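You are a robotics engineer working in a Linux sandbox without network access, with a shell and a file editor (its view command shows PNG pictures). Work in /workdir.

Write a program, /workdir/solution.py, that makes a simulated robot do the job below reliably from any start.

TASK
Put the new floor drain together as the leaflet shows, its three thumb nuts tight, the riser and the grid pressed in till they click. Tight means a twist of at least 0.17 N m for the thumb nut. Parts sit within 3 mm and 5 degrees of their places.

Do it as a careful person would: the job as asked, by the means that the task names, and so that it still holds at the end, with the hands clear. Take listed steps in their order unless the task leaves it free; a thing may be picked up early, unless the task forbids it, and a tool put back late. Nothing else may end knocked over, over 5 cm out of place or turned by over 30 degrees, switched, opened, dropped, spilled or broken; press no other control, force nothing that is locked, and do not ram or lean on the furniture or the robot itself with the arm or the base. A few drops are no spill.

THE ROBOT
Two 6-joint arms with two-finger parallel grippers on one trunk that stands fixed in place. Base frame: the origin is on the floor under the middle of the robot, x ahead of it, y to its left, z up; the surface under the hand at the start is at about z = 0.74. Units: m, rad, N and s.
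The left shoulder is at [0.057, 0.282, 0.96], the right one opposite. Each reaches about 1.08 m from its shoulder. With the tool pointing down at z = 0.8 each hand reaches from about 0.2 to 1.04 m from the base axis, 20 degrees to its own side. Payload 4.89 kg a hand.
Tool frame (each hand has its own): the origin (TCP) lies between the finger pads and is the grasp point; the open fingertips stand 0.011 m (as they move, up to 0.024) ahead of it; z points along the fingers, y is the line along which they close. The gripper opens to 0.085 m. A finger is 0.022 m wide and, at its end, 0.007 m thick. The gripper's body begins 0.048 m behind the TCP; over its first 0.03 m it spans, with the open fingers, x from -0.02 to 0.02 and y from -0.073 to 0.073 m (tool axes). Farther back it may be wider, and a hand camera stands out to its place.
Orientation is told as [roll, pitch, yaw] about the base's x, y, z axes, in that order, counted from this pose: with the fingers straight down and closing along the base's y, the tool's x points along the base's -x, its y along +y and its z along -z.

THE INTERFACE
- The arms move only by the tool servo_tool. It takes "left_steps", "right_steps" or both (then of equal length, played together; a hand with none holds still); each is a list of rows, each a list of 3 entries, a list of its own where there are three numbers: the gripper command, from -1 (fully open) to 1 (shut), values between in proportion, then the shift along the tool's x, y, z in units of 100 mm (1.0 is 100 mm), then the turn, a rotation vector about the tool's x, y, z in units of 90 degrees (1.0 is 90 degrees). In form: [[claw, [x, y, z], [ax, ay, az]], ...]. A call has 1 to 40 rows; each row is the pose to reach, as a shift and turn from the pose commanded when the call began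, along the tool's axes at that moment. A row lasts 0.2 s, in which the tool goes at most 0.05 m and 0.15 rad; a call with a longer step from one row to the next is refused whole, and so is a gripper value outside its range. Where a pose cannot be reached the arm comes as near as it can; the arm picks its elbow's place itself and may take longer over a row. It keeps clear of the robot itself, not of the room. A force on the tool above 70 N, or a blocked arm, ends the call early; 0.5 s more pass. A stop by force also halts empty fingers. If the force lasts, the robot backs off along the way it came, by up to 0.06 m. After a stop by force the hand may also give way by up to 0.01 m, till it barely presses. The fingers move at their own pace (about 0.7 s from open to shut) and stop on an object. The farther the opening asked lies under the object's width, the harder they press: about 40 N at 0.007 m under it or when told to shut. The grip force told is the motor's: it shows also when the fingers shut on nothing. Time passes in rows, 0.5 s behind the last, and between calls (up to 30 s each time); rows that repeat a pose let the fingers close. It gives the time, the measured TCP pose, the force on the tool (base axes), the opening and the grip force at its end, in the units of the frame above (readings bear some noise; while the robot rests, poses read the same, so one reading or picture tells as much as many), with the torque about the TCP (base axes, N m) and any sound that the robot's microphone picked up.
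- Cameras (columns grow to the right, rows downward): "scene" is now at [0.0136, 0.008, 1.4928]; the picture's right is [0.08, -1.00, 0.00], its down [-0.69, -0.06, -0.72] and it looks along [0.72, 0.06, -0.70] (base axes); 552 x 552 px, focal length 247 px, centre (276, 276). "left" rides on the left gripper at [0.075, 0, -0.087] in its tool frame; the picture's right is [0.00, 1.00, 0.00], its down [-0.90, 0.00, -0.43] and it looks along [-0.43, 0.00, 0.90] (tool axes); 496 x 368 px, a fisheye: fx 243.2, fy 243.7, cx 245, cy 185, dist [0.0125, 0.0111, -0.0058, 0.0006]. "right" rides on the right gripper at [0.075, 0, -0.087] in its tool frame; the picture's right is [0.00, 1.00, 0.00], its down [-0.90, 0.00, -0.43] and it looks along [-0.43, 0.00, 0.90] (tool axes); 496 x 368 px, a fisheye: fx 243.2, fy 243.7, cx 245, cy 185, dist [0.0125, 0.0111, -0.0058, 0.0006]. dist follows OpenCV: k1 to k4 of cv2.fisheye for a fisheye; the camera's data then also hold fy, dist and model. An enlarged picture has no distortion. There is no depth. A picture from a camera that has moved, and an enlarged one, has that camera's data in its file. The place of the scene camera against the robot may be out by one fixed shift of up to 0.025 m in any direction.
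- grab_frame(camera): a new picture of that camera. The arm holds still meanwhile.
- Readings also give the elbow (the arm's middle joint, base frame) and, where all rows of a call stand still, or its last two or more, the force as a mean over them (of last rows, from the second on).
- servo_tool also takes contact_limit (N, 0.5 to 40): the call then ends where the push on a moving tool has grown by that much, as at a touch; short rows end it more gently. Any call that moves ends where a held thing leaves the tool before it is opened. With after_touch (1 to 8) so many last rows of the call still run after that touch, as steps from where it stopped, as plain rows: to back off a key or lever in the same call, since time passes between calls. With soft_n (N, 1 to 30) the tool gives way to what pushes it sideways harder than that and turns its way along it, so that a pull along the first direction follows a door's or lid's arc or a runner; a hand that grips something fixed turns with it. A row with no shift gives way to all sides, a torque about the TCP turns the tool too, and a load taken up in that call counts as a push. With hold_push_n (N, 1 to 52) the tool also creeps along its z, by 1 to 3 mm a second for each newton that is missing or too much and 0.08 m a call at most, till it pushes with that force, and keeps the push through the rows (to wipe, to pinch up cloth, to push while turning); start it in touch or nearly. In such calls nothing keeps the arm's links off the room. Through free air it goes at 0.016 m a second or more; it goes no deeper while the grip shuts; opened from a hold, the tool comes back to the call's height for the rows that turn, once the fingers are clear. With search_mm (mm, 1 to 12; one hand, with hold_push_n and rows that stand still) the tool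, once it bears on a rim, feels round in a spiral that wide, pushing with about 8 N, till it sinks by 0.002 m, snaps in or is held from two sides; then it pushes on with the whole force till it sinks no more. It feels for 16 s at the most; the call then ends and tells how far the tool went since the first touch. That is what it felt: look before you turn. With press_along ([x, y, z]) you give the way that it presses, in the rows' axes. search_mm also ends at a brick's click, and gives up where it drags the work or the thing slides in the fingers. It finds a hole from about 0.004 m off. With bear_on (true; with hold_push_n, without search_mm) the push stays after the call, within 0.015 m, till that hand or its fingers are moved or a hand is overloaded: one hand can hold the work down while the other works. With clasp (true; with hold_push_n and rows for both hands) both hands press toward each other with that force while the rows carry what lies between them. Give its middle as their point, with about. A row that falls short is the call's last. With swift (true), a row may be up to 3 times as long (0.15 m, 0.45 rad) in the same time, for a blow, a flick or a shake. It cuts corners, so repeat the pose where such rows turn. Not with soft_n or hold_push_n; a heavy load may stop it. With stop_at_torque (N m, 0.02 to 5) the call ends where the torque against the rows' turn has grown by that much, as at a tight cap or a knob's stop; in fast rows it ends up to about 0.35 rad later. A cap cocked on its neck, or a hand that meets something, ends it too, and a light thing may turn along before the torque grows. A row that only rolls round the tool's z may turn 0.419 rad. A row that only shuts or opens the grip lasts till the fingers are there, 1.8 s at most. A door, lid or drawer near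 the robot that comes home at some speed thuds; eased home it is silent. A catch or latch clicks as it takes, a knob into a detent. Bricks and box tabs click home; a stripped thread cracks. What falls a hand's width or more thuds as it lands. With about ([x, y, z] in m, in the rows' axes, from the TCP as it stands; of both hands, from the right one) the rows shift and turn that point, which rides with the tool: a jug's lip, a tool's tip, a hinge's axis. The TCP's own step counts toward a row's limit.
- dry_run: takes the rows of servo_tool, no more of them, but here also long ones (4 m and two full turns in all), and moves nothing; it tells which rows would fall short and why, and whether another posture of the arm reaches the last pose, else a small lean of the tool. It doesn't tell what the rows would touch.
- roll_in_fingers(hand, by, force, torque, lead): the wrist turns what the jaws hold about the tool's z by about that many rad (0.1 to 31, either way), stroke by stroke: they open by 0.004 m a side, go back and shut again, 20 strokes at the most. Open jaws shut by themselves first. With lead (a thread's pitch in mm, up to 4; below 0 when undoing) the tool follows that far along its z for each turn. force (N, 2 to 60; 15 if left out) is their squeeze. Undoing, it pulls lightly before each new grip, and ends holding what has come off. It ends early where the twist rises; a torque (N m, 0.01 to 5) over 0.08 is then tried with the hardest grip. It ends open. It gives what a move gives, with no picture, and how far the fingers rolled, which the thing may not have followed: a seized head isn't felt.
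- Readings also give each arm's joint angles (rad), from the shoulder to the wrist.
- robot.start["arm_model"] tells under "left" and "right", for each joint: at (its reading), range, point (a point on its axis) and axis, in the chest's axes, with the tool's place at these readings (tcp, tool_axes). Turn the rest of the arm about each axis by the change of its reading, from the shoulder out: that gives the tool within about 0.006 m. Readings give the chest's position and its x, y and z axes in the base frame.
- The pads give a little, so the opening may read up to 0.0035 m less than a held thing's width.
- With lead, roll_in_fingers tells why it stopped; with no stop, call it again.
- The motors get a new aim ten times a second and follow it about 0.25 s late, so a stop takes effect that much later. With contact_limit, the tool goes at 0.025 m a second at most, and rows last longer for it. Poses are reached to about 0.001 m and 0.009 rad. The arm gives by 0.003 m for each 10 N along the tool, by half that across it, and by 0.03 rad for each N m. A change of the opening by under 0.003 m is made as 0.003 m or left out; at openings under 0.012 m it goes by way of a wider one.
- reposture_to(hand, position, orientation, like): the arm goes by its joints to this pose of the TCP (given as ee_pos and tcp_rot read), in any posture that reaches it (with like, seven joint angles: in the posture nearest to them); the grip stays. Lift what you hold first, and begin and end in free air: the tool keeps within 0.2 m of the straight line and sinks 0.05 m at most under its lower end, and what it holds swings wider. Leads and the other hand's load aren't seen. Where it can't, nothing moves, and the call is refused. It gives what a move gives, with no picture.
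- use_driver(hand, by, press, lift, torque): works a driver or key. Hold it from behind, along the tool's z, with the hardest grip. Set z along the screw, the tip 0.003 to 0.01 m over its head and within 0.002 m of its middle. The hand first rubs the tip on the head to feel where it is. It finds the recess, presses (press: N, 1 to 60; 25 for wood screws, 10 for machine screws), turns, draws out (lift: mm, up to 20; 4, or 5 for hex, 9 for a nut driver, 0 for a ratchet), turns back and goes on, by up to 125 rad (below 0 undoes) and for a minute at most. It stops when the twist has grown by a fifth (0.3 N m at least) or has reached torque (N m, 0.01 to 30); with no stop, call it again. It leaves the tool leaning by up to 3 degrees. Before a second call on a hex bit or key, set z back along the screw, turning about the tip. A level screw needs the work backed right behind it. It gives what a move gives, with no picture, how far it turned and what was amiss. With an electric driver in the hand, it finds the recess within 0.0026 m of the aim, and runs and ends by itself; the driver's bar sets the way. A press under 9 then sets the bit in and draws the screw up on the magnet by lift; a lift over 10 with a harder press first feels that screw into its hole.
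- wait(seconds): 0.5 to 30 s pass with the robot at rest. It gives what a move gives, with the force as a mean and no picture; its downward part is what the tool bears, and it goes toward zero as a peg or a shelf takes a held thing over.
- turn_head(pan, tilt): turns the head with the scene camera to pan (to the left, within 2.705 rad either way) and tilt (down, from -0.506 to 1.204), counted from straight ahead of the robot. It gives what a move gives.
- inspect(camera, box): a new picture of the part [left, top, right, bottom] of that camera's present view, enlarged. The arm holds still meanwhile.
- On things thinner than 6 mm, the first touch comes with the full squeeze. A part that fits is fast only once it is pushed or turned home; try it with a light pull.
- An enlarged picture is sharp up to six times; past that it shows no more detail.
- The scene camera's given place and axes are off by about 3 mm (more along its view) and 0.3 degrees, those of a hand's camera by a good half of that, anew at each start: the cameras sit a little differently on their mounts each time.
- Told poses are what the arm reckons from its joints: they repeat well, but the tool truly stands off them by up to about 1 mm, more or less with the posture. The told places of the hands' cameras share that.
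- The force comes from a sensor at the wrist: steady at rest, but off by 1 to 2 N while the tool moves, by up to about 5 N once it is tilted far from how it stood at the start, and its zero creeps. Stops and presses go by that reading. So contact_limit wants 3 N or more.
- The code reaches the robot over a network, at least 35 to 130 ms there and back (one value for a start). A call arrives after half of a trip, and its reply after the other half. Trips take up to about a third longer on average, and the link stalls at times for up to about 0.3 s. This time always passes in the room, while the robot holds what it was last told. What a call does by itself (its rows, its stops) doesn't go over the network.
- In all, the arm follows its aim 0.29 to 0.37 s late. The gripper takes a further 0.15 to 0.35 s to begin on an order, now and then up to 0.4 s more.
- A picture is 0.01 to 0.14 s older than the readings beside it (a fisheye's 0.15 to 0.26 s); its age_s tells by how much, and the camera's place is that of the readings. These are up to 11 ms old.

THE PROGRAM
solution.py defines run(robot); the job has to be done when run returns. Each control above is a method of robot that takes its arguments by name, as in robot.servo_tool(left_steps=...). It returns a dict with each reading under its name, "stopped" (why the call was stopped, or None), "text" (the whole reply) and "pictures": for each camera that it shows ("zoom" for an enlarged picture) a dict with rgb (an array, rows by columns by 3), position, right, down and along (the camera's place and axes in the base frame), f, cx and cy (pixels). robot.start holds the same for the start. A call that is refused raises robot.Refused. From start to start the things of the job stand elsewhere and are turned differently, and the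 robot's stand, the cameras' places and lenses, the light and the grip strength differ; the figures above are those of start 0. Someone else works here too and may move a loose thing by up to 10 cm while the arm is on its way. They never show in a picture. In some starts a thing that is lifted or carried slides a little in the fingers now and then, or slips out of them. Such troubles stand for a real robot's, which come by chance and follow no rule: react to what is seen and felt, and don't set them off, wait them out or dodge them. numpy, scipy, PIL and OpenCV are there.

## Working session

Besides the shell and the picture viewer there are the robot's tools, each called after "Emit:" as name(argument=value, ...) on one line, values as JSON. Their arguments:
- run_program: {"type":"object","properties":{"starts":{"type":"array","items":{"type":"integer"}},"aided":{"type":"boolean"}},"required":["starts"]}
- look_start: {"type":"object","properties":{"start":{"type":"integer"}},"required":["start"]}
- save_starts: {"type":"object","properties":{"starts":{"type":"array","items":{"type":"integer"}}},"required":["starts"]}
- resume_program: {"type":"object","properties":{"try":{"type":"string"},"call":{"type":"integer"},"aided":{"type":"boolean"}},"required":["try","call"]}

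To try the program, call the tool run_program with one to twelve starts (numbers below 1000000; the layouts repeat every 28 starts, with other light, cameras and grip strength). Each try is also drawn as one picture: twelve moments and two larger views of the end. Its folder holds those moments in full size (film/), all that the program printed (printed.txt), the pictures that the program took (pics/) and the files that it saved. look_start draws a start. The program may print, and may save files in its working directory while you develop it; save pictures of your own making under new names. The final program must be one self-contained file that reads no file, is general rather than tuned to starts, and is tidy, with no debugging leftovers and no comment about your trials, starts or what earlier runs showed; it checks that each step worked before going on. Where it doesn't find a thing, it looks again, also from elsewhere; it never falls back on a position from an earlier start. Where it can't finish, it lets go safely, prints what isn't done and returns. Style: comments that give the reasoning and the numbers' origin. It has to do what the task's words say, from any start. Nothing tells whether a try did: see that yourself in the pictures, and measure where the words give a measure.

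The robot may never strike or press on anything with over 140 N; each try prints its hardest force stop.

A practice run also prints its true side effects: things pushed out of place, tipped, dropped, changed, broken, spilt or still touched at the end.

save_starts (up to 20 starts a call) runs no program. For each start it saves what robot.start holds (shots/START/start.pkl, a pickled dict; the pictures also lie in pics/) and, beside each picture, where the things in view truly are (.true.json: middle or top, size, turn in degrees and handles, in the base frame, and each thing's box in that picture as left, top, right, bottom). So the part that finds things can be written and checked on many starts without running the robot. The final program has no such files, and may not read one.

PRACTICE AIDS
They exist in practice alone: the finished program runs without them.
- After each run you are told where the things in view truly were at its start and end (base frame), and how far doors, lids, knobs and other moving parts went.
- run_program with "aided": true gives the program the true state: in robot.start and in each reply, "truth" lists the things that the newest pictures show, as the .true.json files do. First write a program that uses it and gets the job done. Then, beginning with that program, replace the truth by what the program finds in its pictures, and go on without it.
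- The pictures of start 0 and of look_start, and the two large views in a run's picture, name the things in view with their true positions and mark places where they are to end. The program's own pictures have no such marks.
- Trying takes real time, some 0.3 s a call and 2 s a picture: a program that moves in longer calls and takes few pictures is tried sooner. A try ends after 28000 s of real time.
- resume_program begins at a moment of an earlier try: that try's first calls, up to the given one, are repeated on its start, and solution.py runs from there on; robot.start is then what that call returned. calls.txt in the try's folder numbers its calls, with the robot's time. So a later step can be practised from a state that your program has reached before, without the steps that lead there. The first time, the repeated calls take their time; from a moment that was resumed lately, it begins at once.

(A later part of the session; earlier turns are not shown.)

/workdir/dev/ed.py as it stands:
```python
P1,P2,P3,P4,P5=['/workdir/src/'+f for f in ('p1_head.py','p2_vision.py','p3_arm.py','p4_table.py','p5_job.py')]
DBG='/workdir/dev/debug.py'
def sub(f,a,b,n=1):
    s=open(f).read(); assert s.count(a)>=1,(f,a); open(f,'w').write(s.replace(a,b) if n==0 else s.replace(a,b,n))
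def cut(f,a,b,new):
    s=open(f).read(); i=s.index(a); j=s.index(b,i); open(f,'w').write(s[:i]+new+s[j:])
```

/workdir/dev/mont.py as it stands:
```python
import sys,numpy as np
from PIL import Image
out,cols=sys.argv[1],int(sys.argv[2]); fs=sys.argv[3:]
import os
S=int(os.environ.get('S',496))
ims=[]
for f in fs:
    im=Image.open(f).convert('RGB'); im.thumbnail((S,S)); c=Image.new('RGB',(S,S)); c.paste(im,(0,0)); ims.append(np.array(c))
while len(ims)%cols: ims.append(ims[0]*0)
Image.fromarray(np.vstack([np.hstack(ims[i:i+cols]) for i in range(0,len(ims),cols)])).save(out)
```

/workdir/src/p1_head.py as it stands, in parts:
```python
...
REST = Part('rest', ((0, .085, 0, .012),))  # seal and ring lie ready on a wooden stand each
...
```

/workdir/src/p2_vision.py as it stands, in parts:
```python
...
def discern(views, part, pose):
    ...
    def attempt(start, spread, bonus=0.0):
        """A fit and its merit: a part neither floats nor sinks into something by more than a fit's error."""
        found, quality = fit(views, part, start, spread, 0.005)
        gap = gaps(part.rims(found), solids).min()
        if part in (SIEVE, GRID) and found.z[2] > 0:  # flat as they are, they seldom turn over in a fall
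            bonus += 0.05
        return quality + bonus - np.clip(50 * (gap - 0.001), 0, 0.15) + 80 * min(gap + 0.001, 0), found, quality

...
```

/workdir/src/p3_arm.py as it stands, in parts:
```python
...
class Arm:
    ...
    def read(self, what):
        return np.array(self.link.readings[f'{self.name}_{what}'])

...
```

Emit:
run_program(starts=[56,57,58,59,60,61,62,64,66,69], aided=true)

```text
start 56: the program ran to its end; ended at 1559 s after 784 calls; force stops 0; side effects: none; picture: runs/029_start56/film.png
truly, at the start (base frame, m): drain pot middle [0.772, 0.075, 0.777], turned -168.0 degrees; trap cup middle [0.828, 0.248, 0.762], turned 159.0 degrees; flange seal middle [0.84, -0.139, 0.754], turned -82.0 degrees; clamp ring middle [0.698, 0.415, 0.756], turned -105.0 degrees; hair sieve middle [0.935, 0.151, 0.754], turned 8.0 degrees; thumb nut middle [0.957, 0.347, 0.748], turned 156.0 degrees; thumb nut middle [0.742, 0.253, 0.748], turned 103.0 degrees; thumb nut middle [0.603, 0.079, 0.748], turned 147.0 degrees; drain riser middle [0.684, -0.116, 0.782], turned 87.0 degrees; drain grid middle [0.696, -0.251, 0.748], turned 94.0 degrees; ring rest middle [0.698, 0.415, 0.746], turned -105.0 degrees; seal rest middle [0.84, -0.139, 0.746], turned -82.0 degrees
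truly, at the end (base frame, m): drain pot middle [0.775, 0.073, 0.777], turned -170.0 degrees; trap cup middle [0.773, 0.085, 0.766], turned 147.0 degrees; clamp ring middle [0.773, 0.085, 0.805], turned -170.0 degrees; hair sieve middle [0.773, 0.084, 0.82], turned 48.0 degrees; thumb nut middle [0.833, 0.063, 0.817], turned -97.0 degrees; thumb nut middle [0.761, 0.147, 0.817], turned -114.0 degrees; thumb nut middle [0.724, 0.043, 0.817], turned -45.0 degrees; drain riser middle [0.773, 0.085, 0.8], turned 69.0 degrees; drain grid middle [0.773, 0.085, 0.846], turned -170.0 degrees; ring rest middle [0.698, 0.415, 0.746], turned -105.0 degrees
1558.5 The drain is put together.

start 57: the program ran to its end; ended at 1134 s after 591 calls; force stops 0; side effects: none; picture: runs/029_start57/film.png
truly, at the start (base frame, m): drain pot middle [0.863, 0.062, 0.777], turned -90.0 degrees; trap cup middle [1.04, 0.004, 0.762], turned -44.0 degrees; flange seal middle [0.928, -0.163, 0.754], turned -97.0 degrees; clamp ring middle [0.902, 0.372, 0.756], turned -64.0 degrees; hair sieve middle [1.078, 0.265, 0.754], turned -14.0 degrees; thumb nut middle [0.942, 0.175, 0.748], turned -96.0 degrees; thumb nut middle [0.808, 0.199, 0.748], turned 2.0 degrees; thumb nut middle [0.722, 0.132, 0.748], turned -173.0 degrees; drain riser middle [0.759, -0.166, 0.782], turned 114.0 degrees; drain grid middle [0.86, -0.368, 0.748], turned 120.0 degrees
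truly, at the end (base frame, m): drain pot middle [0.832, 0.051, 0.777], turned -93.0 degrees; trap cup middle [0.821, 0.051, 0.766], turned 0.0 degrees; clamp ring middle [0.821, 0.051, 0.805], turned -93.0 degrees; hair sieve middle [1.078, 0.265, 0.754], turned -14.0 degrees; thumb nut middle [0.922, 0.014, 0.752], turned 107.0 degrees; thumb nut middle [0.856, 0.105, 0.822], turned -30.0 degrees; thumb nut middle [0.759, 0.041, 0.817], turned -107.0 degrees; drain riser middle [0.759, -0.166, 0.782], turned 114.0 degrees; drain grid middle [0.86, -0.368, 0.748], turned 120.0 degrees; ring rest middle [0.902, 0.372, 0.746], turned -64.0 degrees
1133.9 Not done: start a thumb nut, tighten a thumb nut, tighten a thumb nut, tighten a thumb nut, fit the riser, press the riser in, fit the sieve, press the grid in.

start 58: the program ran to its end; ended at 1078 s after 560 calls; force stops 0; side effects: none; picture: runs/029_start58/film.png
truly, at the start (base frame, m): drain pot middle [0.74, -0.019, 0.777], turned -102.0 degrees; trap cup middle [0.917, -0.099, 0.762], turned -80.0 degrees; flange seal middle [0.871, -0.232, 0.754], turned -77.0 degrees; clamp ring middle [0.71, 0.256, 0.756], turned -95.0 degrees; hair sieve middle [1.018, 0.203, 0.754], turned 79.0 degrees; thumb nut middle [0.629, 0.113, 0.748], turned 129.0 degrees; thumb nut middle [0.665, -0.169, 0.748], turned 80.0 degrees; thumb nut middle [0.835, 0.144, 0.748], turned -4.0 degrees; drain riser middle [0.677, -0.27, 0.782], turned -157.0 degrees; drain grid middle [0.68, -0.467, 0.748], turned -91.0 degrees; ring rest middle [0.71, 0.256, 0.746], turned -95.0 degrees; seal rest middle [0.871, -0.232, 0.746], turned -77.0 degrees
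truly, at the end (base frame, m): drain pot middle [0.73, -0.019, 0.777], turned -99.0 degrees; trap cup middle [0.719, -0.016, 0.766], turned 31.0 degrees; clamp ring middle [0.719, -0.017, 0.805], turned -99.0 degrees; hair sieve middle [1.018, 0.203, 0.754], turned 79.0 degrees; thumb nut middle [0.656, -0.006, 0.821], turned -76.0 degrees; thumb nut middle [0.721, -0.082, 0.752], turned -4.0 degrees; thumb nut middle [0.835, 0.144, 0.748], turned -4.0 degrees; drain riser middle [0.733, -0.255, 0.782], turned -157.0 degrees; drain grid middle [0.68, -0.467, 0.748], turned -91.0 degrees; ring rest middle [0.71, 0.256, 0.746], turned -95.0 degrees
1077.9 Not done: start a thumb nut, start a thumb nut, tighten a thumb nut, tighten a thumb nut, tighten a thumb nut, fit the riser, press the riser in, fit the sieve, press the grid in.

start 59: the program ran to its end; ended at 1663 s after 828 calls; force stops 0; side effects: none; picture: runs/029_start59/film.png
truly, at the start (base frame, m): drain pot middle [0.817, -0.049, 0.777], turned -84.0 degrees; trap cup middle [0.665, -0.041, 0.762], turned -137.0 degrees; flange seal middle [0.848, -0.21, 0.754], turned -90.0 degrees; clamp ring middle [0.736, 0.313, 0.756], turned -73.0 degrees; hair sieve middle [0.863, 0.103, 0.754], turned -1.0 degrees; thumb nut middle [0.638, 0.092, 0.748], turned 70.0 degrees; thumb nut middle [0.875, 0.222, 0.748], turned -177.0 degrees; thumb nut middle [0.689, -0.158, 0.748], turned 54.0 degrees; drain riser middle [0.692, -0.262, 0.782], turned -30.0 degrees; drain grid middle [0.857, -0.46, 0.748], turned 173.0 degrees; ring rest middle [0.736, 0.313, 0.746], turned -73.0 degrees
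truly, at the end (base frame, m): drain pot middle [0.811, -0.053, 0.777], turned -93.0 degrees; trap cup middle [0.8, -0.053, 0.766], turned 172.0 degrees; clamp ring middle [0.8, -0.053, 0.805], turned -92.0 degrees; hair sieve middle [0.863, 0.103, 0.754], turned -1.0 degrees; thumb nut middle [0.829, -0.11, 0.817], turned 163.0 degrees; thumb nut middle [0.834, 0.001, 0.817], turned -103.0 degrees; thumb nut middle [0.736, -0.049, 0.817], turned -120.0 degrees; drain riser middle [0.689, -0.27, 0.782], turned -32.0 degrees; drain grid middle [0.857, -0.46, 0.748], turned 173.0 degrees; ring rest middle [0.736, 0.313, 0.746], turned -73.0 degrees; seal rest middle [0.848, -0.211, 0.746], turned -90.0 degrees
1662.6 Not done: fit the riser, press the riser in, fit the sieve, press the grid in.

start 60: the program ran to its end; ended at 982 s after 479 calls; force stops 0; side effects: drain nut1 on the floor; picture: runs/029_start60/film.png
truly, at the start (base frame, m): drain pot middle [0.769, -0.06, 0.777], turned -90.0 degrees; trap cup middle [0.62, -0.099, 0.762], turned -9.0 degrees; flange seal middle [0.858, -0.304, 0.754], turned -63.0 degrees; clamp ring middle [0.838, 0.232, 0.756], turned -90.0 degrees; hair sieve middle [0.922, -0.061, 0.754], turned -101.0 degrees; thumb nut middle [0.685, 0.072, 0.748], turned 156.0 degrees; thumb nut middle [0.625, -0.167, 0.748], turned 101.0 degrees; thumb nut middle [0.646, 0.005, 0.748], turned -21.0 degrees; drain riser middle [0.679, -0.272, 0.782], turned -127.0 degrees; drain grid middle [0.672, -0.461, 0.748], turned 147.0 degrees; ring rest middle [0.838, 0.232, 0.746], turned -90.0 degrees
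truly, at the end (base frame, m): drain pot middle [0.771, -0.06, 0.777], turned -94.0 degrees; trap cup middle [0.76, -0.06, 0.766], turned 2.0 degrees; clamp ring middle [0.76, -0.06, 0.805], turned -94.0 degrees; hair sieve middle [0.922, -0.061, 0.754], turned -101.0 degrees; thumb nut middle [0.625, -0.167, 0.748], turned 101.0 degrees; thumb nut middle [0.696, -0.056, 0.821], turned 78.0 degrees; drain riser middle [0.679, -0.272, 0.782], turned -127.0 degrees; drain grid middle [0.672, -0.461, 0.748], turned 147.0 degrees; seal rest middle [0.859, -0.305, 0.746], turned -63.0 degrees; ring rest middle [0.838, 0.232, 0.746], turned -90.0 degrees
982.2 Not done: start a thumb nut, start a thumb nut, tighten a thumb nut, tighten a thumb nut, tighten a thumb nut, fit the riser, press the riser in, fit the sieve, press the grid in.

start 61: the program ran to its end; ended at 1445 s after 732 calls; force stops 0; side effects: none; picture: runs/029_start61/film.png
truly, at the start (base frame, m): drain pot middle [0.856, 0.016, 0.777], turned -99.0 degrees; trap cup middle [0.73, 0.193, 0.762], turned -118.0 degrees; flange seal middle [0.887, -0.174, 0.754], turned -98.0 degrees; clamp ring middle [0.741, 0.347, 0.756], turned -88.0 degrees; hair sieve middle [0.879, 0.306, 0.754], turned -4.0 degrees; thumb nut middle [0.613, 0.299, 0.748], turned -27.0 degrees; thumb nut middle [0.65, 0.202, 0.748], turned -32.0 degrees; thumb nut middle [0.689, -0.004, 0.748], turned 19.0 degrees; drain riser middle [0.697, -0.29, 0.782], turned 85.0 degrees; drain grid middle [0.678, -0.137, 0.748], turned 81.0 degrees; ring rest middle [0.741, 0.347, 0.746], turned -88.0 degrees
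truly, at the end (base frame, m): drain pot middle [0.843, 0.015, 0.777], turned -106.0 degrees; trap cup middle [0.832, 0.019, 0.766], turned -124.0 degrees; clamp ring middle [0.832, 0.018, 0.805], turned 134.0 degrees; hair sieve middle [0.879, 0.306, 0.754], turned -4.0 degrees; thumb nut middle [0.878, 0.063, 0.817], turned 65.0 degrees; thumb nut middle [0.848, -0.044, 0.817], turned -82.0 degrees; thumb nut middle [0.77, 0.036, 0.817], turned 175.0 degrees; drain riser middle [0.714, -0.365, 0.782], turned 83.0 degrees; drain grid middle [0.678, -0.137, 0.748], turned 81.0 degrees; ring rest middle [0.741, 0.347, 0.746], turned -88.0 degrees
1444.8 Not done: fit the riser, press the riser in, fit the sieve, press the grid in.

start 62: the program ran to its end; ended at 1601 s after 805 calls; force stops 0; side effects: none; picture: runs/029_start62/film.png
truly, at the start (base frame, m): drain pot middle [0.793, 0.091, 0.777], turned 86.0 degrees; trap cup middle [0.701, 0.256, 0.762], turned -44.0 degrees; flange seal middle [0.884, -0.123, 0.754], turned -71.0 degrees; clamp ring middle [0.706, 0.4, 0.756], turned -94.0 degrees; hair sieve middle [0.915, 0.267, 0.754], turned 57.0 degrees; thumb nut middle [0.827, 0.291, 0.748], turned -12.0 degrees; thumb nut middle [0.954, 0.174, 0.748], turned -142.0 degrees; thumb nut middle [0.609, 0.145, 0.748], turned -156.0 degrees; drain riser middle [0.698, -0.15, 0.782], turned 21.0 degrees; drain grid middle [0.695, -0.304, 0.748], turned 159.0 degrees; ring rest middle [0.706, 0.4, 0.746], turned -94.0 degrees; seal rest middle [0.884, -0.123, 0.746], turned -71.0 degrees
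truly, at the end (base frame, m): drain pot middle [0.789, 0.098, 0.777], turned 75.0 degrees; trap cup middle [0.799, 0.096, 0.766], turned -70.0 degrees; clamp ring middle [0.8, 0.095, 0.805], turned -165.0 degrees; hair sieve middle [0.799, 0.095, 0.82], turned 154.0 degrees; thumb nut middle [0.783, 0.157, 0.817], turned -15.0 degrees; thumb nut middle [0.862, 0.079, 0.817], turned 124.0 degrees; thumb nut middle [0.755, 0.05, 0.817], turned -88.0 degrees; drain riser middle [0.8, 0.095, 0.8], turned 47.0 degrees; drain grid middle [0.8, 0.095, 0.846], turned 166.0 degrees; ring rest middle [0.706, 0.4, 0.746], turned -94.0 degrees
1601.4 The drain is put together.

start 64: the program ran to its end; ended at 1834 s after 942 calls; force stops 0; side effects: none; picture: runs/029_start64/film.png
truly, at the start (base frame, m): drain pot middle [0.81, -0.091, 0.777], turned -90.0 degrees; trap cup middle [1.042, 0.132, 0.762], turned -101.0 degrees; flange seal middle [0.903, -0.307, 0.754], turned -87.0 degrees; clamp ring middle [0.776, 0.218, 0.756], turned -58.0 degrees; hair sieve middle [0.982, -0.055, 0.754], turned -32.0 degrees; thumb nut middle [0.672, -0.148, 0.748], turned -163.0 degrees; thumb nut middle [0.882, 0.031, 0.748], turned 149.0 degrees; thumb nut middle [0.798, 0.051, 0.748], turned -6.0 degrees; drain riser middle [0.747, -0.284, 0.782], turned -10.0 degrees; drain grid middle [0.802, -0.45, 0.748], turned -33.0 degrees; ring rest middle [0.776, 0.218, 0.746], turned -58.0 degrees; seal rest middle [0.903, -0.307, 0.746], turned -87.0 degrees
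truly, at the end (base frame, m): drain pot middle [0.805, -0.095, 0.777], turned -94.0 degrees; trap cup middle [0.794, -0.094, 0.766], turned 14.0 degrees; clamp ring middle [0.794, -0.094, 0.805], turned 27.0 degrees; hair sieve middle [0.982, -0.055, 0.754], turned -32.0 degrees; thumb nut middle [0.73, -0.089, 0.817], turned -9.0 degrees; thumb nut middle [0.822, -0.152, 0.817], turned 11.0 degrees; thumb nut middle [0.83, -0.041, 0.817], turned -87.0 degrees; drain riser middle [0.745, -0.295, 0.782], turned -10.0 degrees; drain grid middle [0.802, -0.45, 0.748], turned -33.0 degrees; ring rest middle [0.776, 0.219, 0.746], turned -58.0 degrees; seal rest middle [0.901, -0.309, 0.746], turned -86.0 degrees
1834.1 Not done: fit the riser, press the riser in, fit the sieve, press the grid in.

start 66: the program ran to its end; ended at 1546 s after 802 calls; force stops 0; side effects: none; picture: runs/029_start66/film.png
truly, at the start (base frame, m): drain pot middle [0.864, 0.024, 0.777], turned -106.0 degrees; trap cup middle [1.025, 0.047, 0.762], turned -126.0 degrees; flange seal middle [0.926, -0.192, 0.754], turned -70.0 degrees; clamp ring middle [0.833, 0.353, 0.756], turned -111.0 degrees; hair sieve middle [0.803, 0.186, 0.754], turned -167.0 degrees; thumb nut middle [0.691, 0.194, 0.748], turned -78.0 degrees; thumb nut middle [0.721, -0.005, 0.748], turned 46.0 degrees; thumb nut middle [0.785, -0.209, 0.748], turned 95.0 degrees; drain riser middle [0.958, -0.412, 0.782], turned -131.0 degrees; drain grid middle [0.773, -0.363, 0.748], turned 18.0 degrees; ring rest middle [0.833, 0.353, 0.746], turned -111.0 degrees
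truly, at the end (base frame, m): drain pot middle [0.847, 0.03, 0.777], turned -112.0 degrees; clamp ring middle [0.837, 0.034, 0.805], turned 128.0 degrees; hair sieve middle [0.837, 0.034, 0.82], turned 180.0 degrees; thumb nut middle [0.888, 0.073, 0.817], turned -1.0 degrees; thumb nut middle [0.778, 0.059, 0.817], turned 157.0 degrees; thumb nut middle [0.845, -0.029, 0.817], turned -58.0 degrees; drain riser middle [0.837, 0.034, 0.8], turned 58.0 degrees; drain grid middle [0.837, 0.034, 0.846], turned 157.0 degrees; ring rest middle [0.833, 0.353, 0.746], turned -111.0 degrees
1546.0 The drain is put together.

start 69: the program ran to its end; ended at 1821 s after 893 calls; force stops 0; side effects: none; picture: runs/029_start69/film.png
truly, at the start (base frame, m): drain pot middle [0.751, 0.034, 0.777], turned -95.0 degrees; trap cup middle [0.895, 0.012, 0.762], turned 104.0 degrees; flange seal middle [0.869, -0.207, 0.754], turned -71.0 degrees; clamp ring middle [0.769, 0.267, 0.756], turned -98.0 degrees; hair sieve middle [0.972, 0.223, 0.754], turned -16.0 degrees; thumb nut middle [0.626, 0.193, 0.748], turned -72.0 degrees; thumb nut middle [0.611, -0.045, 0.748], turned 0.0 degrees; thumb nut middle [0.693, -0.162, 0.748], turned 49.0 degrees; drain riser middle [0.709, -0.282, 0.782], turned 178.0 degrees; drain grid middle [0.761, -0.484, 0.748], turned 103.0 degrees; ring rest middle [0.769, 0.267, 0.746], turned -98.0 degrees
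truly, at the end (base frame, m): drain pot middle [0.747, 0.031, 0.777], turned -88.0 degrees; trap cup middle [0.735, 0.031, 0.766], turned 46.0 degrees; clamp ring middle [0.736, 0.031, 0.805], turned 153.0 degrees; hair sieve middle [0.737, 0.032, 0.82], turned -29.0 degrees; thumb nut middle [0.766, 0.087, 0.817], turned 30.0 degrees; thumb nut middle [0.672, 0.029, 0.817], turned 49.0 degrees; thumb nut middle [0.77, -0.023, 0.817], turned 53.0 degrees; drain riser middle [0.736, 0.031, 0.8], turned 32.0 degrees; drain grid middle [0.736, 0.031, 0.846], turned -89.0 degrees; ring rest middle [0.769, 0.267, 0.746], turned -98.0 degrees; seal rest middle [0.878, -0.249, 0.746], turned -91.0 degrees
1821.3 The drain is put together.
```

```bash
cd /workdir; for s in 59 61 64; do echo "== $s"; W=130 ./sm 029_start$s | sed -n '/DROP riser/,$p' | head -14; done
```

```text
== 59
1233 DROP riser low
1265 d630 riser q=0.98 [0.688,-0.270,0.834] tilt=179.5 err [-0.6 -0.4 52.1] tilt 0  plan r1 1.1/2.0
1277 LA: the fingers missed the riser.
1307 d653 riser q=0.96 [0.688,-0.270,0.833] tilt=179.4 err [-0.8 -0.2 51.7] tilt 0  plan r1 1.0/2.0
1320 LA: the fingers missed the riser.
1351 d676 riser q=0.96 [0.688,-0.270,0.833] tilt=179.5 err [-1. -0.4 51.5] tilt 0  plan r1 1.0/2.0
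1364 LA: the fingers missed the riser.
1396 d699 riser q=0.97 [0.688,-0.270,0.833] tilt=179.4 err [-0.8 -0.2 51.8] tilt 0  plan r1 1.0/2.0
1411 LA: the fingers missed the riser.
1445 d724 riser q=0.97 [0.688,-0.270,0.834] tilt=179.5 err [-0.9 -0.5 52.1] tilt 0  plan r1 1.0/2.0
1460 LA: the fingers missed the riser.
1494 d747 riser q=0.97 [0.688,-0.270,0.833] tilt=179.3 err [-0.8 -0.5 51.6] tilt 0  plan r1 1.1/2.0
1511 LA: the fingers missed the riser.
1545 d772 riser q=0.96 [0.688,-0.270,0.833] tilt=179.5 err [-0.8 -0.3 51.7] tilt 0  plan r1 1.1/2.0
== 61
1007 DROP riser low
1041 d534 riser q=0.97 [0.713,-0.365,0.834] tilt=179.4 err [-0.9 -0.2 52.9] tilt 0  plan r1 1.1/2.0
1054 LA: the fingers missed the riser.
1085 d557 riser q=0.92 [0.713,-0.365,0.833] tilt=179.2 err [-1. -0.3 51.8] tilt 0  plan r1 1.0/2.0
1098 LA: the fingers missed the riser.
1129 d580 riser q=0.95 [0.712,-0.365,0.834] tilt=179.1 err [-1.2 -0.6 52.2] tilt 0  plan r1 1.0/2.0
1143 LA: the fingers missed the riser.
1176 d603 riser q=0.97 [0.712,-0.365,0.834] tilt=179.4 err [-1.1 -0.5 52.1] tilt 0  plan r1 1.0/2.0
1191 LA: the fingers missed the riser.
1225 d627 riser q=0.96 [0.713,-0.365,0.834] tilt=179.5 err [-0.9 -0.6 52.2] tilt 0  plan r1 1.1/2.0
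1240 LA: the fingers missed the riser.
1273 d650 riser q=0.93 [0.713,-0.365,0.833] tilt=179.8 err [-0.9 -0.5 51.9] tilt 0  plan r1 1.0/2.0
1290 LA: the fingers missed the riser.
1325 d675 riser q=0.95 [0.712,-0.365,0.833] tilt=179.3 err [-1.1 -0.6 51.9] tilt 0  plan r1 1.1/2.0
== 64
1413 DROP riser low
1445 d745 riser q=0.98 [0.744,-0.294,0.834] tilt=179.4 err [-0.3 0.1 52.8] tilt 0  plan r1 1.1/2.0
1457 LA: the fingers missed the riser.
1487 d768 riser q=0.92 [0.744,-0.294,0.833] tilt=179.1 err [-0.5 0.2 51.9] tilt 0  plan r1 1.0/2.0
1500 LA: the fingers missed the riser.
1530 d791 riser q=0.96 [0.744,-0.294,0.834] tilt=179.4 err [-0.3 0.2 52. ] tilt 0  plan r1 1.1/2.0
1544 LA: the fingers missed the riser.
1575 d814 riser q=0.93 [0.744,-0.295,0.833] tilt=179.0 err [-0.5 -0.1 51.8] tilt 0  plan r1 1.0/2.0
1589 LA: the fingers missed the riser.
1622 d837 riser q=0.97 [0.745,-0.295,0.834] tilt=179.8 err [-0. -0.2 52.2] tilt 0  plan r1 1.0/2.0
1639 LA: the fingers missed the riser.
1673 d862 riser q=0.97 [0.744,-0.295,0.834] tilt=179.6 err [-0.2 -0. 52.1] tilt 0  plan r1 1.1/2.0
1686 LA: the fingers missed the riser.
1718 d885 riser q=0.94 [0.744,-0.295,0.833] tilt=179.9 err [-0.2 -0.1 51.9] tilt 0  plan r1 0.6/2.5
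```

```bash
cd /workdir; python - <<'E'
exec(open('/workdir/dev/ed.py').read())
sub(P2,"        return quality + bonus - np.clip(50 * (gap - 0.001), 0, 0.15) + 80 * min(gap + 0.001, 0), found, quality",
"        doubt = np.interp(gap, (-0.05, -0.001, 0.001, 0.004, REST.height + 0.002, 0.1), (4, 0, 0, 0.15, 0.15, 2))\n        return quality + bonus - doubt, found, quality")
sub(P2,'''"""A fit and its merit: a part neither floats nor sinks into something by more than a fit's error."""''','''"""A fit and its merit: a part neither sinks into something nor floats, though it may lie on a rest."""''')
E
P=riser python dev/loc.py '029_start61' -v | head -4; for s in 57 58 60; do echo "== $s"; W=130 ./sm 029_start$s | sed -n '/DROP nut/,$p' | tail -22; done
```

```text
ok  029_61:534 riser q=1.00 e=[-0.8 -0.5  0.4] tilt 0/0 z=0.782 5s
ok  029_61:557 riser q=1.00 e=[-0.7 -0.4  0.1] tilt 0/0 z=0.782 15s
ok  029_61:580 riser q=1.00 e=[-0.7 -0.6  0.5] tilt 0/0 z=0.782 7s
ok  029_61:603 riser q=1.00 e=[-0.8 -0.4  0.3] tilt 0/0 z=0.782 5s
== 57
634 DROP nut low
670 d365 nut q=0.86 [0.808,0.199,0.747] tilt=0.0 err [-0.4 0.9 -0.5] tilt 0  plan l0 0.0/0.0 688 slide [-0. 0.2 -0. ] 0.72 692 gap 4.7 695 pull 3.1  plan l0 0.1/0.1  plan l0 0.0/0.0
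745 DROP nut low
781 d431 nut q=0.74 [0.879,0.179,0.747] tilt=0.0 err [-1.8 -0.6 -3.1] tilt 52  plan l0 0.0/0.0 798 slide [-0.1 0.2 -0. ] 0.57
835 d463 nut q=0.48 [0.926,0.014,0.747] tilt=180.0 err [4.5 0.3 -4.2] tilt 90
862 d471 nut q=0.72 [0.921,0.015,0.750] tilt=90.0 err [-0.4 1.6 -1.6] tilt 90
862 LA: there is no way to take hold of the nut.
899 d488 nut q=0.69 [0.921,0.015,0.750] tilt=90.0 err [-0.5 1.3 -1.3] tilt 90
899 LA: there is no way to take hold of the nut.
941 d505 nut q=0.62 [0.922,0.014,0.749] tilt=90.0 err [-0. 0.8 -2.4] tilt 90
941 LA: there is no way to take hold of the nut.
979 d522 nut q=0.70 [0.921,0.015,0.750] tilt=90.0 err [-0.3 1.3 -1.6] tilt 90
979 LA: there is no way to take hold of the nut.
1009 d539 nut q=0.68 [0.921,0.015,0.750] tilt=90.0 err [-0.3 1.1 -1.7] tilt 90
1009 LA: there is no way to take hold of the nut.
1047 d556 nut q=0.71 [0.921,0.015,0.750] tilt=90.0 err [-0.2 1.1 -1.7] tilt 90
1047 LA: there is no way to take hold of the nut.
1085 d573 nut q=0.74 [0.922,0.015,0.749] tilt=90.0 err [0. 1.3 -2.2] tilt 90
1085 LA: there is no way to take hold of the nut.
1123 d590 nut q=0.72 [0.922,0.015,0.75] tilt=90.0 err [0.1 1.1 -2. ] tilt 90
1123 LA: there is no way to take hold of the nut.
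1133 Not done
== 58
701 d402 nut q=0.18 [0.723,-0.087,0.752] tilt=90.0 err [2.6 -5.6 0.3] tilt 90
701 LA: the nut is not where it was last seen.
735 d419 nut q=0.18 [0.517,-0.527,0.752] tilt=90.0 err [-203.8 -445.4 0.5] tilt 90
735 LA: the nut is not where it was last seen.
776 d436 nut q=0.38 [0.535,-0.134,0.787] tilt=57.3 err [-121. -128.9 -34. ] tilt 0
800 d443 nut q=0.23 [0.486,-0.115,0.891] tilt=90.0 err [-170. -109.5 70. ] tilt 0
800 LA: the nut is not where it was last seen.
838 d460 nut q=0.23 [0.504,-0.351,0.840] tilt=90.0 err [-216.7 -269.4 88.5] tilt 90
838 LA: the nut is not where it was last seen.
875 d477 nut q=0.49 [0.546,-0.488,0.865] tilt=112.2 err [-174.1 -406.8 113.9] tilt 90
875 LA: the nut is not where it was last seen.
915 d494 nut q=0.21 [0.505,-0.435,0.783] tilt=90.0 err [-215.5 -353.9 31.2] tilt 90
915 LA: the nut is not where it was last seen.
954 d511 nut q=0.37 [0.519,-0.323,0.888] tilt=90.0 err [-201.9 -241.7 136.1] tilt 90
975 d518 nut q=0.46 [0.490,-0.399,0.859] tilt=47.9 err [-230.2 -317.6 107.2] tilt 90
975 LA: the nut is not where it was last seen.
1010 d535 nut q=0.43 [0.545,-0.462,0.898] tilt=57.3 err [-175.6 -380.1 146. ] tilt 90
1031 d542 nut q=0.27 [0.545,-0.443,0.890] tilt=90.0 err [-175.4 -361.6 138.3] tilt 90
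1031 LA: the nut is not where it was last seen.
1069 d559 nut q=0.34 [0.534,-0.392,0.874] tilt=90.0 err [-186.8 -310.2 122.2] tilt 90
1069 LA: the nut is not where it was last seen.
1077 Not done
== 60
518 d275 nut q=0.83 [0.686,0.004,0.746] tilt=0.0 err [0.1 0.2 -1.1] tilt 0
538 d283 nut q=0.87 [0.685,0.005,0.748] tilt=0.0 err [-0.5 1.1 0.2] tilt 0  plan r0 0.0/0.0 560 slide [-0.9 -0.3 -0. ] 0.74 564 gap 4.9 572 pull 3.0  plan l0 0.0/0.0
614 DROP nut near 0.071
651 d342 nut q=0.17 [0.891,-0.057,0.760] tilt=57.3 err [195. -1.2 -60.9] tilt 0
651 LA: the nut is not where it was last seen.
691 d359 nut q=0.15 [0.483,-0.403,0.752] tilt=57.3 err [-141.2 -236.4 4.4] tilt 0
691 LA: the nut is not where it was last seen.
731 d376 nut q=0.01 [0.538,0.031,0.752] tilt=90.0 err [-157.6 87.6 -68.5] tilt 0
731 LA: the nut is not where it was last seen.
773 d393 nut q=0.19 [0.506,-0.412,0.819] tilt=57.3 err [-118.1 -245.7 71.4] tilt 0
773 LA: the nut is not where it was last seen.
815 d410 nut q=0.00 [0.535,-0.113,0.752] tilt=90.0 err [-89.6 53.9 4. ] tilt 0
815 LA: the nut is not where it was last seen.
857 d427 nut q=0.28 [0.541,-0.497,0.858] tilt=57.3 err [-83.9 -330.1 110.9] tilt 0
857 LA: the nut is not where it was last seen.
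895 d444 nut q=0.00 [0.520,-0.079,0.752] tilt=90.0 err [-104.5 87.6 4. ] tilt 0
895 LA: the nut is not where it was last seen.
934 d461 nut q=0.15 [0.484,-0.399,0.751] tilt=57.3 err [-140.1 -232.3 3.3] tilt 0
934 LA: the nut is not where it was last seen.
971 d478 nut q=0.12 [0.502,-0.534,0.752] tilt=90.0 err [-122.6 -367.5 4.9] tilt 0
971 LA: the nut is not where it was last seen.
982 Not done
```

```bash
cd /workdir; W=130 ./sm 029_start57 | sed -n '/DROP nut/,$p' | head -8; n=$(grep -n "^## 798.* slide" runs/029_start57/log.txt | cut -d: -f1); W=170 ./lg 029_start57 $((n-2)) $((n+12)); S=450 python dev/mont.py /tmp/m.jpg 3 runs/029_start57/film/$(ls runs/029_start57/film | tail -1) $(ls runs/029_start57/fit_4[3-5]*.jpg | tail -2); ls runs/029_start57/film
```

```text
527 DROP nut near 0.089
564 d311 nut q=0.71 [0.729,0.054,0.747] tilt=0.0 err [1.2 0.7 -3.1] tilt 52  plan r0 0.0/0.0 593 slide [1. 0.1 0. ] 0.36 597 gap 4.5 603 pull 2.0  plan l0 0.0/0.0
634 DROP nut low
670 d365 nut q=0.86 [0.808,0.199,0.747] tilt=0.0 err [-0.4 0.9 -0.5] tilt 0  plan l0 0.0/0.0 688 slide [-0. 0.2 -0. ] 0.72 692 gap 4.7 695 pull 3.1  plan l0 0.1/0.1  plan l0 0.0/0.0
745 DROP nut low
781 d431 nut q=0.74 [0.879,0.179,0.747] tilt=0.0 err [-1.8 -0.6 -3.1] tilt 52  plan l0 0.0/0.0 798 slide [-0.1 0.2 -0. ] 0.57
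835 d463 nut q=0.48 [0.926,0.014,0.747] tilt=180.0 err [4.5 0.3 -4.2] tilt 90
862 d471 nut q=0.72 [0.921,0.015,0.750] tilt=90.0 err [-0.4 1.6 -1.6] tilt 90
 fit thumb nut q=0.57 p=[0.8463,0.1141,0.8946] moved(tool)=[-1.9 1.8 -0. ] tilt=0.5 err [-3.7 1.1 -2.9] tilt 54 yaw 139.0
## 798.5 slide [-0.1 0.2 -0. ] 0.57
 fit clamp ring q=0.89 p=[0.8204,0.0511,0.8009] moved(tool)=[ 0.2 0.6 -0.4] tilt=0.0 err [-0.6 0.1 -0.1] tilt 0 yaw -94.0
 pins yaw=-3.1 turned=0.4 k=1.64
 pins yaw=-3.0 turned=0.2 k=0.18
442 l travel<lower<bring p=[0.8496,-0.0056,0.8745] r=[0,0,2.22] F=[-0.1,-0.5,0.1] Mz=0.01 w=0.0245 g=38.9 
443 l lower<bring<start_nut p=[0.8493,-0.0054,0.85] r=[0,0,2.22] F=[0.1,-0.4,-0.1] Mz=0.01 w=0.0245 g=38.8 
444 l lower<bring<start_nut p=[0.8497,-0.0067,0.8368] r=[0,0,2.22] F=[-1.3,-0.5,0.1] Mz=-0.01 w=0.0167 g=38.5 {'cl': 4} STOP touch 
## 803.5 Looking afresh: the thumb nut slipped out of the fingers.
## 803.5 >> 444 free_hands
445 l set_fingers<free_hands<_run_code p=[0.8495,-0.0057,0.8366] r=[0,0,2.21] F=[-1.0,-0.7,-0.1] Mz=0.01 w=0.0265 g=0.1 
446 l travel<park<free_hands p=[0.8435,-0.0045,0.9227] r=[0,0,2.21] F=[-0.5,-0.3,-0.3] Mz=-0.01 w=0.0265 g=0.1 
447 l travel<park<free_hands p=[0.5478,0.4182,1.0012] r=[0,0,0] F=[-0.9,-0.1,0.2] Mz=0.01 w=0.0853 g=0.2 
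00_0s.png
01_55s.png
02_93s.png
03_137s.png
04_196s.png
05_274s.png
06_385s.png
07_532s.png
08_731s.png
09_857s.png
10_1022s.png
11_1134s.png
```

```bash
cd /workdir; ls; wc -l src/*.py; cat src/p1_head.py
```

```text
build.sh
dev
lg
pics
runs
shots
show.py
sm
solution.py
src
src_bak1
src_bak2
src_old
start0
  203 src/p1_head.py
  419 src/p2_vision.py
  202 src/p3_arm.py
   83 src/p4_table.py
  802 src/p5_job.py
 1709 total
"""Puts the floor drain together in the leaflet's order.

Trap cup, seal, clamp ring, three thumb nuts, riser, sieve and grid go onto the loose pot one by one.
Every part is a body of revolution, so a few tubes describe it; fitting their outline to the pictures
of the hand cameras gives its pose to within a millimetre. Each part is measured on the table, again
in the fingers together with the drain, is lowered by touch, and is then checked on its seat.
Whatever goes wrong raises a Mishap: the hands let go, look afresh, and take the step up again.

Units are m, rad, N and s. Poses are in the robot's base frame unless said otherwise.
"""
from collections import namedtuple
from dataclasses import dataclass, field, replace
from itertools import cycle, groupby, product
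from operator import itemgetter

import cv2
import numpy as np
from scipy.ndimage import gaussian_filter1d, grey_closing
from scipy.spatial.transform import Rotation

UP = np.array([0.0, 0.0, 1.0])
TABLE = 0.74  # the height of the work surface, as given with the task


# ---------------------------------------------------------------- Geometry

def turn(vector):
    """The rotation matrix of a rotation vector."""
    return Rotation.from_rotvec(vector).as_matrix()


def heading(angle):
    """Level unit vectors at these angles from the x axis."""
    return np.stack([np.cos(angle), np.sin(angle), np.zeros_like(angle, float)], -1)


def around(count):
    """So many angles, evenly round the circle."""
    return np.arange(count) * 2 * np.pi / count


def unit(vectors):
    return vectors / np.linalg.norm(vectors, axis=-1, keepdims=True)


def apart(a, b):
    """The distance between places, seen from above."""
    return np.linalg.norm(a[..., :2] - b[..., :2], axis=-1)


def wrap(angle, period=2 * np.pi):
    return (angle + period / 2) % period - period / 2


def best_of(options, cost):
    """The option that costs least, or None if each costs infinitely much."""
    costs = [cost(option) for option in options]
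    return options[int(np.argmin(costs))] if costs and np.isfinite(min(costs)) else None


class Pose:
    """A place p with axes R (as columns)."""

    def __init__(self, p, R=np.eye(3)):
        self.p, self.R = np.array(p, float), R
        self.x, self.y, self.z = R.T

    def __mul__(self, other):
        return Pose(self.outward(other.p), self.R @ other.R)

    def __add__(self, shift):
        return Pose(self.p + shift, self.R)

    def inverse(self):
        return Pose(-self.p @ self.R, self.R.T)

    def outward(self, points):
        return points @ self.R.T + self.p

    def inward(self, points):
        return (points - self.p) @ self.R

    def spun(self, angle):
        """The same, turned about its own z."""
        return Pose(self.p, self.R @ turn(angle * UP))

    @property
    def yaw(self):
        return np.arctan2(self.x[1], self.x[0])

    @property
    def tilt(self):
        """The angle between z and straight up: 0 for a part that stands upright."""
        return np.arccos(np.clip(self.z[2], -1, 1))

    @property
    def slant(self):
        """The angle between z and straight down: 0 for a hand whose fingers point down."""
        return np.pi - self.tilt

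    @property
    def lean(self):
        """The level rotation vector that takes straight down to z."""
        axis = np.cross(-UP, self.z)
        return axis * self.slant / max(np.linalg.norm(axis), 1e-9)


# ---------------------------------------------------------------- The parts

# A way to hold a part: the pads close on a wall or body of this width, at this radius from the axis
# and this height; the fingertips sink so far past that, but not below the floor; the hand may lean
# about its closing line by so much. Canted by a right angle, it comes from the side and takes the faces.
Grip = namedtuple('Grip', 'radius width height sink floor lean cant', defaults=[0])


@dataclass(frozen=True)
class Part:
    """A body of revolution. Its pose is that of the middle of its foot, z being up when it is fitted."""
    name: str
    tubes: tuple          # its shape: (inner radius, outer radius, low, high) each
    face: tuple = None    # what it shows from above: inner radius, outer radius, height
    tint: tuple = None    # log(red / green) and log(blue / green), the table counting as white
    shade: float = None   # for grey parts, log brightness against the table's
    grips: tuple = ()     # the first is the one it is fitted with
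    seat: float = 0.0     # the height of its foot above the table when fitted
    entry: float = 0.0    # how far above that it can first meet the drain
    slack: float = 0.0    # how far above that it may come to rest and still be in place
    lean: float = 0.0     # the hand's lean that the drain has room for
    turns: int = 36       # in how many ways round it fits
    tilts: tuple = (0,)   # those in which it lies still on a level surface

    @property
    def radius(self):
        return max(tube[1] for tube in self.tubes)

    @property
    def height(self):
        return max(tube[3] for tube in self.tubes)

    def middle(self, pose):
        return pose.p + self.height / 2 * pose.z

    def rims(self, pose):
        """Points on the outer edges of its tubes."""
        return pose.outward(np.vstack([outer * heading(around(48)) + height * UP
                                       for _, outer, low, high in self.tubes for height in (low, high)]))


# Sizes and colours are measured on the parts themselves, in enlarged pictures and with the fingers.
POT = Part('pot', ((0, .050, 0, .004), (.046, .050, 0, .059), (.046, .076, .050, .056)),
           face=(.066, .076, .056), tint=(-.04, .03), shade=-0.6,
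           grips=(Grip(.061, .030, .056, .006, .050, 0.4),))
# The pot's mouth leaves the fingers little room, so the cup is held by its top 11 mm.
CUP = Part('trap cup', ((0, .0272, 0, .002), (.0255, .028, .002, .044)),
           face=(0, .028, .025), tint=(-.55, -.03),
           grips=(Grip(0, .056, .040, .007, .002, 1.1), Grip(0, .056, .024, .008, .002, 2.2),
                  Grip(0, .056, .004, .007, .002, np.pi), Grip(.023, .044, .022, .007, -1, 0.6, np.pi / 2)),
           seat=.004, entry=.055, slack=.002, tilts=(0, np.pi / 2))
SEAL = Part('seal', ((.0524, .0595, 0, .0018), (.0505, .0595, .0018, .005)),
            face=(.0505, .0595, .003), tint=(0, 0), shade=-1.2,
            grips=(Grip(.0547, .0095, .005, .0042, .0007, 0.2), Grip(.0547, .0095, .0025, .006, -1, 1.3)),
            seat=.056, entry=.019, slack=.005)
RING = Part('clamp ring', ((.0487, .076, 0, .002), (.0458, .076, .002, .008)),
            face=(.046, .076, .006), tint=(-.48, .48),
            grips=(Grip(.0603, .030, .008, .0073, .0007, 0.4), Grip(.0603, .030, .004, .007, -1, 1.3)),
            seat=.061, entry=.014, slack=.004, turns=3)
# A nut comes to rest on the stud's top, 6 mm above its seat, till it is turned.
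NUT = Part('thumb nut', ((0, .008, 0, .005), (0, .012, .005, .017)),
           face=(0, .012, .014), tint=(.26, -1.2),
           grips=(Grip(0, .024, .011, .006, .001, np.pi),), seat=.069, entry=.006, slack=.008,
           tilts=(0, 1.0, np.pi / 2, np.pi))
RISER = Part('riser', ((0, .0175, 0, .042), (0, .0445, .042, .049), (.043, .0445, .049, .052),
                      (.043, .0502, .052, .079), (.047, .0502, .079, .084)),
             face=(.02, .050, .07), tint=(.04, -.1),
             grips=(Grip(.0465, .0085, .080, .016, .058, 0.9), Grip(0, .035, .018, .008, .001, np.pi)),
             seat=.018, entry=.055, slack=.008)
SIEVE = Part('sieve', ((0, .040, 0, .0012), (.0395, .0413, .0012, .014), (0, .007, 0, .029)),
             face=(0, .0415, .010), tint=(.64, -.82),
             grips=(Grip(0, .014, .022, .012, .010, 1.1), Grip(.036, .014, .007, .005, -1, 0.5, 1.75)),
             seat=.067, entry=.036, slack=.004, lean=.28)
# The leaflet has the grid's bars square to the outlet.
GRID = Part('grid', ((0, .044, 0, .0025), (0, .0468, .0025, .0048), (0, .014, 0, .017)),
            face=(.036, .0465, .004), tint=(.04, -.1),
            grips=(Grip(0, .028, .013, .007, .006, 1.0), Grip(.042, .0048, .0024, .005, -1, 0.3, 2.04)),
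            seat=.097, entry=.006, slack=.006, lean=.21, turns=4, tilts=(0, np.pi))
ORDER = (CUP, SEAL, RING, NUT, NUT, NUT, RISER, SIEVE, GRID)

# The pot's x points along its outlet; its three studs stand 60, 180 and 300 degrees from there.
STUDS = np.radians([60, 180, 300])
STUD_CIRCLE = 0.064
STUD = Part('stud', ((0, .003, .056, .075),))
OUTLET = Part('outlet', ((0, .023, .050, .098),))
OUTLET_PLACE = Pose([0, 0, .025], turn(np.array([0, np.pi / 2, 0])))
# On the riser, which has its colour, the grid is told by its holes and measured by its light and shade.
HOLES = Part('holes', ((.018, .035, 0, .0048),), tint=GRID.tint)
GRID_ON_RISER = replace(GRID, shade=0.35)
REST = Part('rest', ((0, .085, 0, .012),))  # seal and ring lie ready on a wooden stand each
ROD = Part('leaflet', ((0, .02, -.22, .22),))  # as an obstacle, the leaflet is a row of these


def fingertip(opening):
    """How far the fingertips stand ahead of the TCP: they swing on 57 mm links, from 11 mm when open."""
    return min(0.024, 0.011 + np.sqrt(0.05714 ** 2 - (opening / 2 - 0.004925) ** 2) - 0.043045)
```

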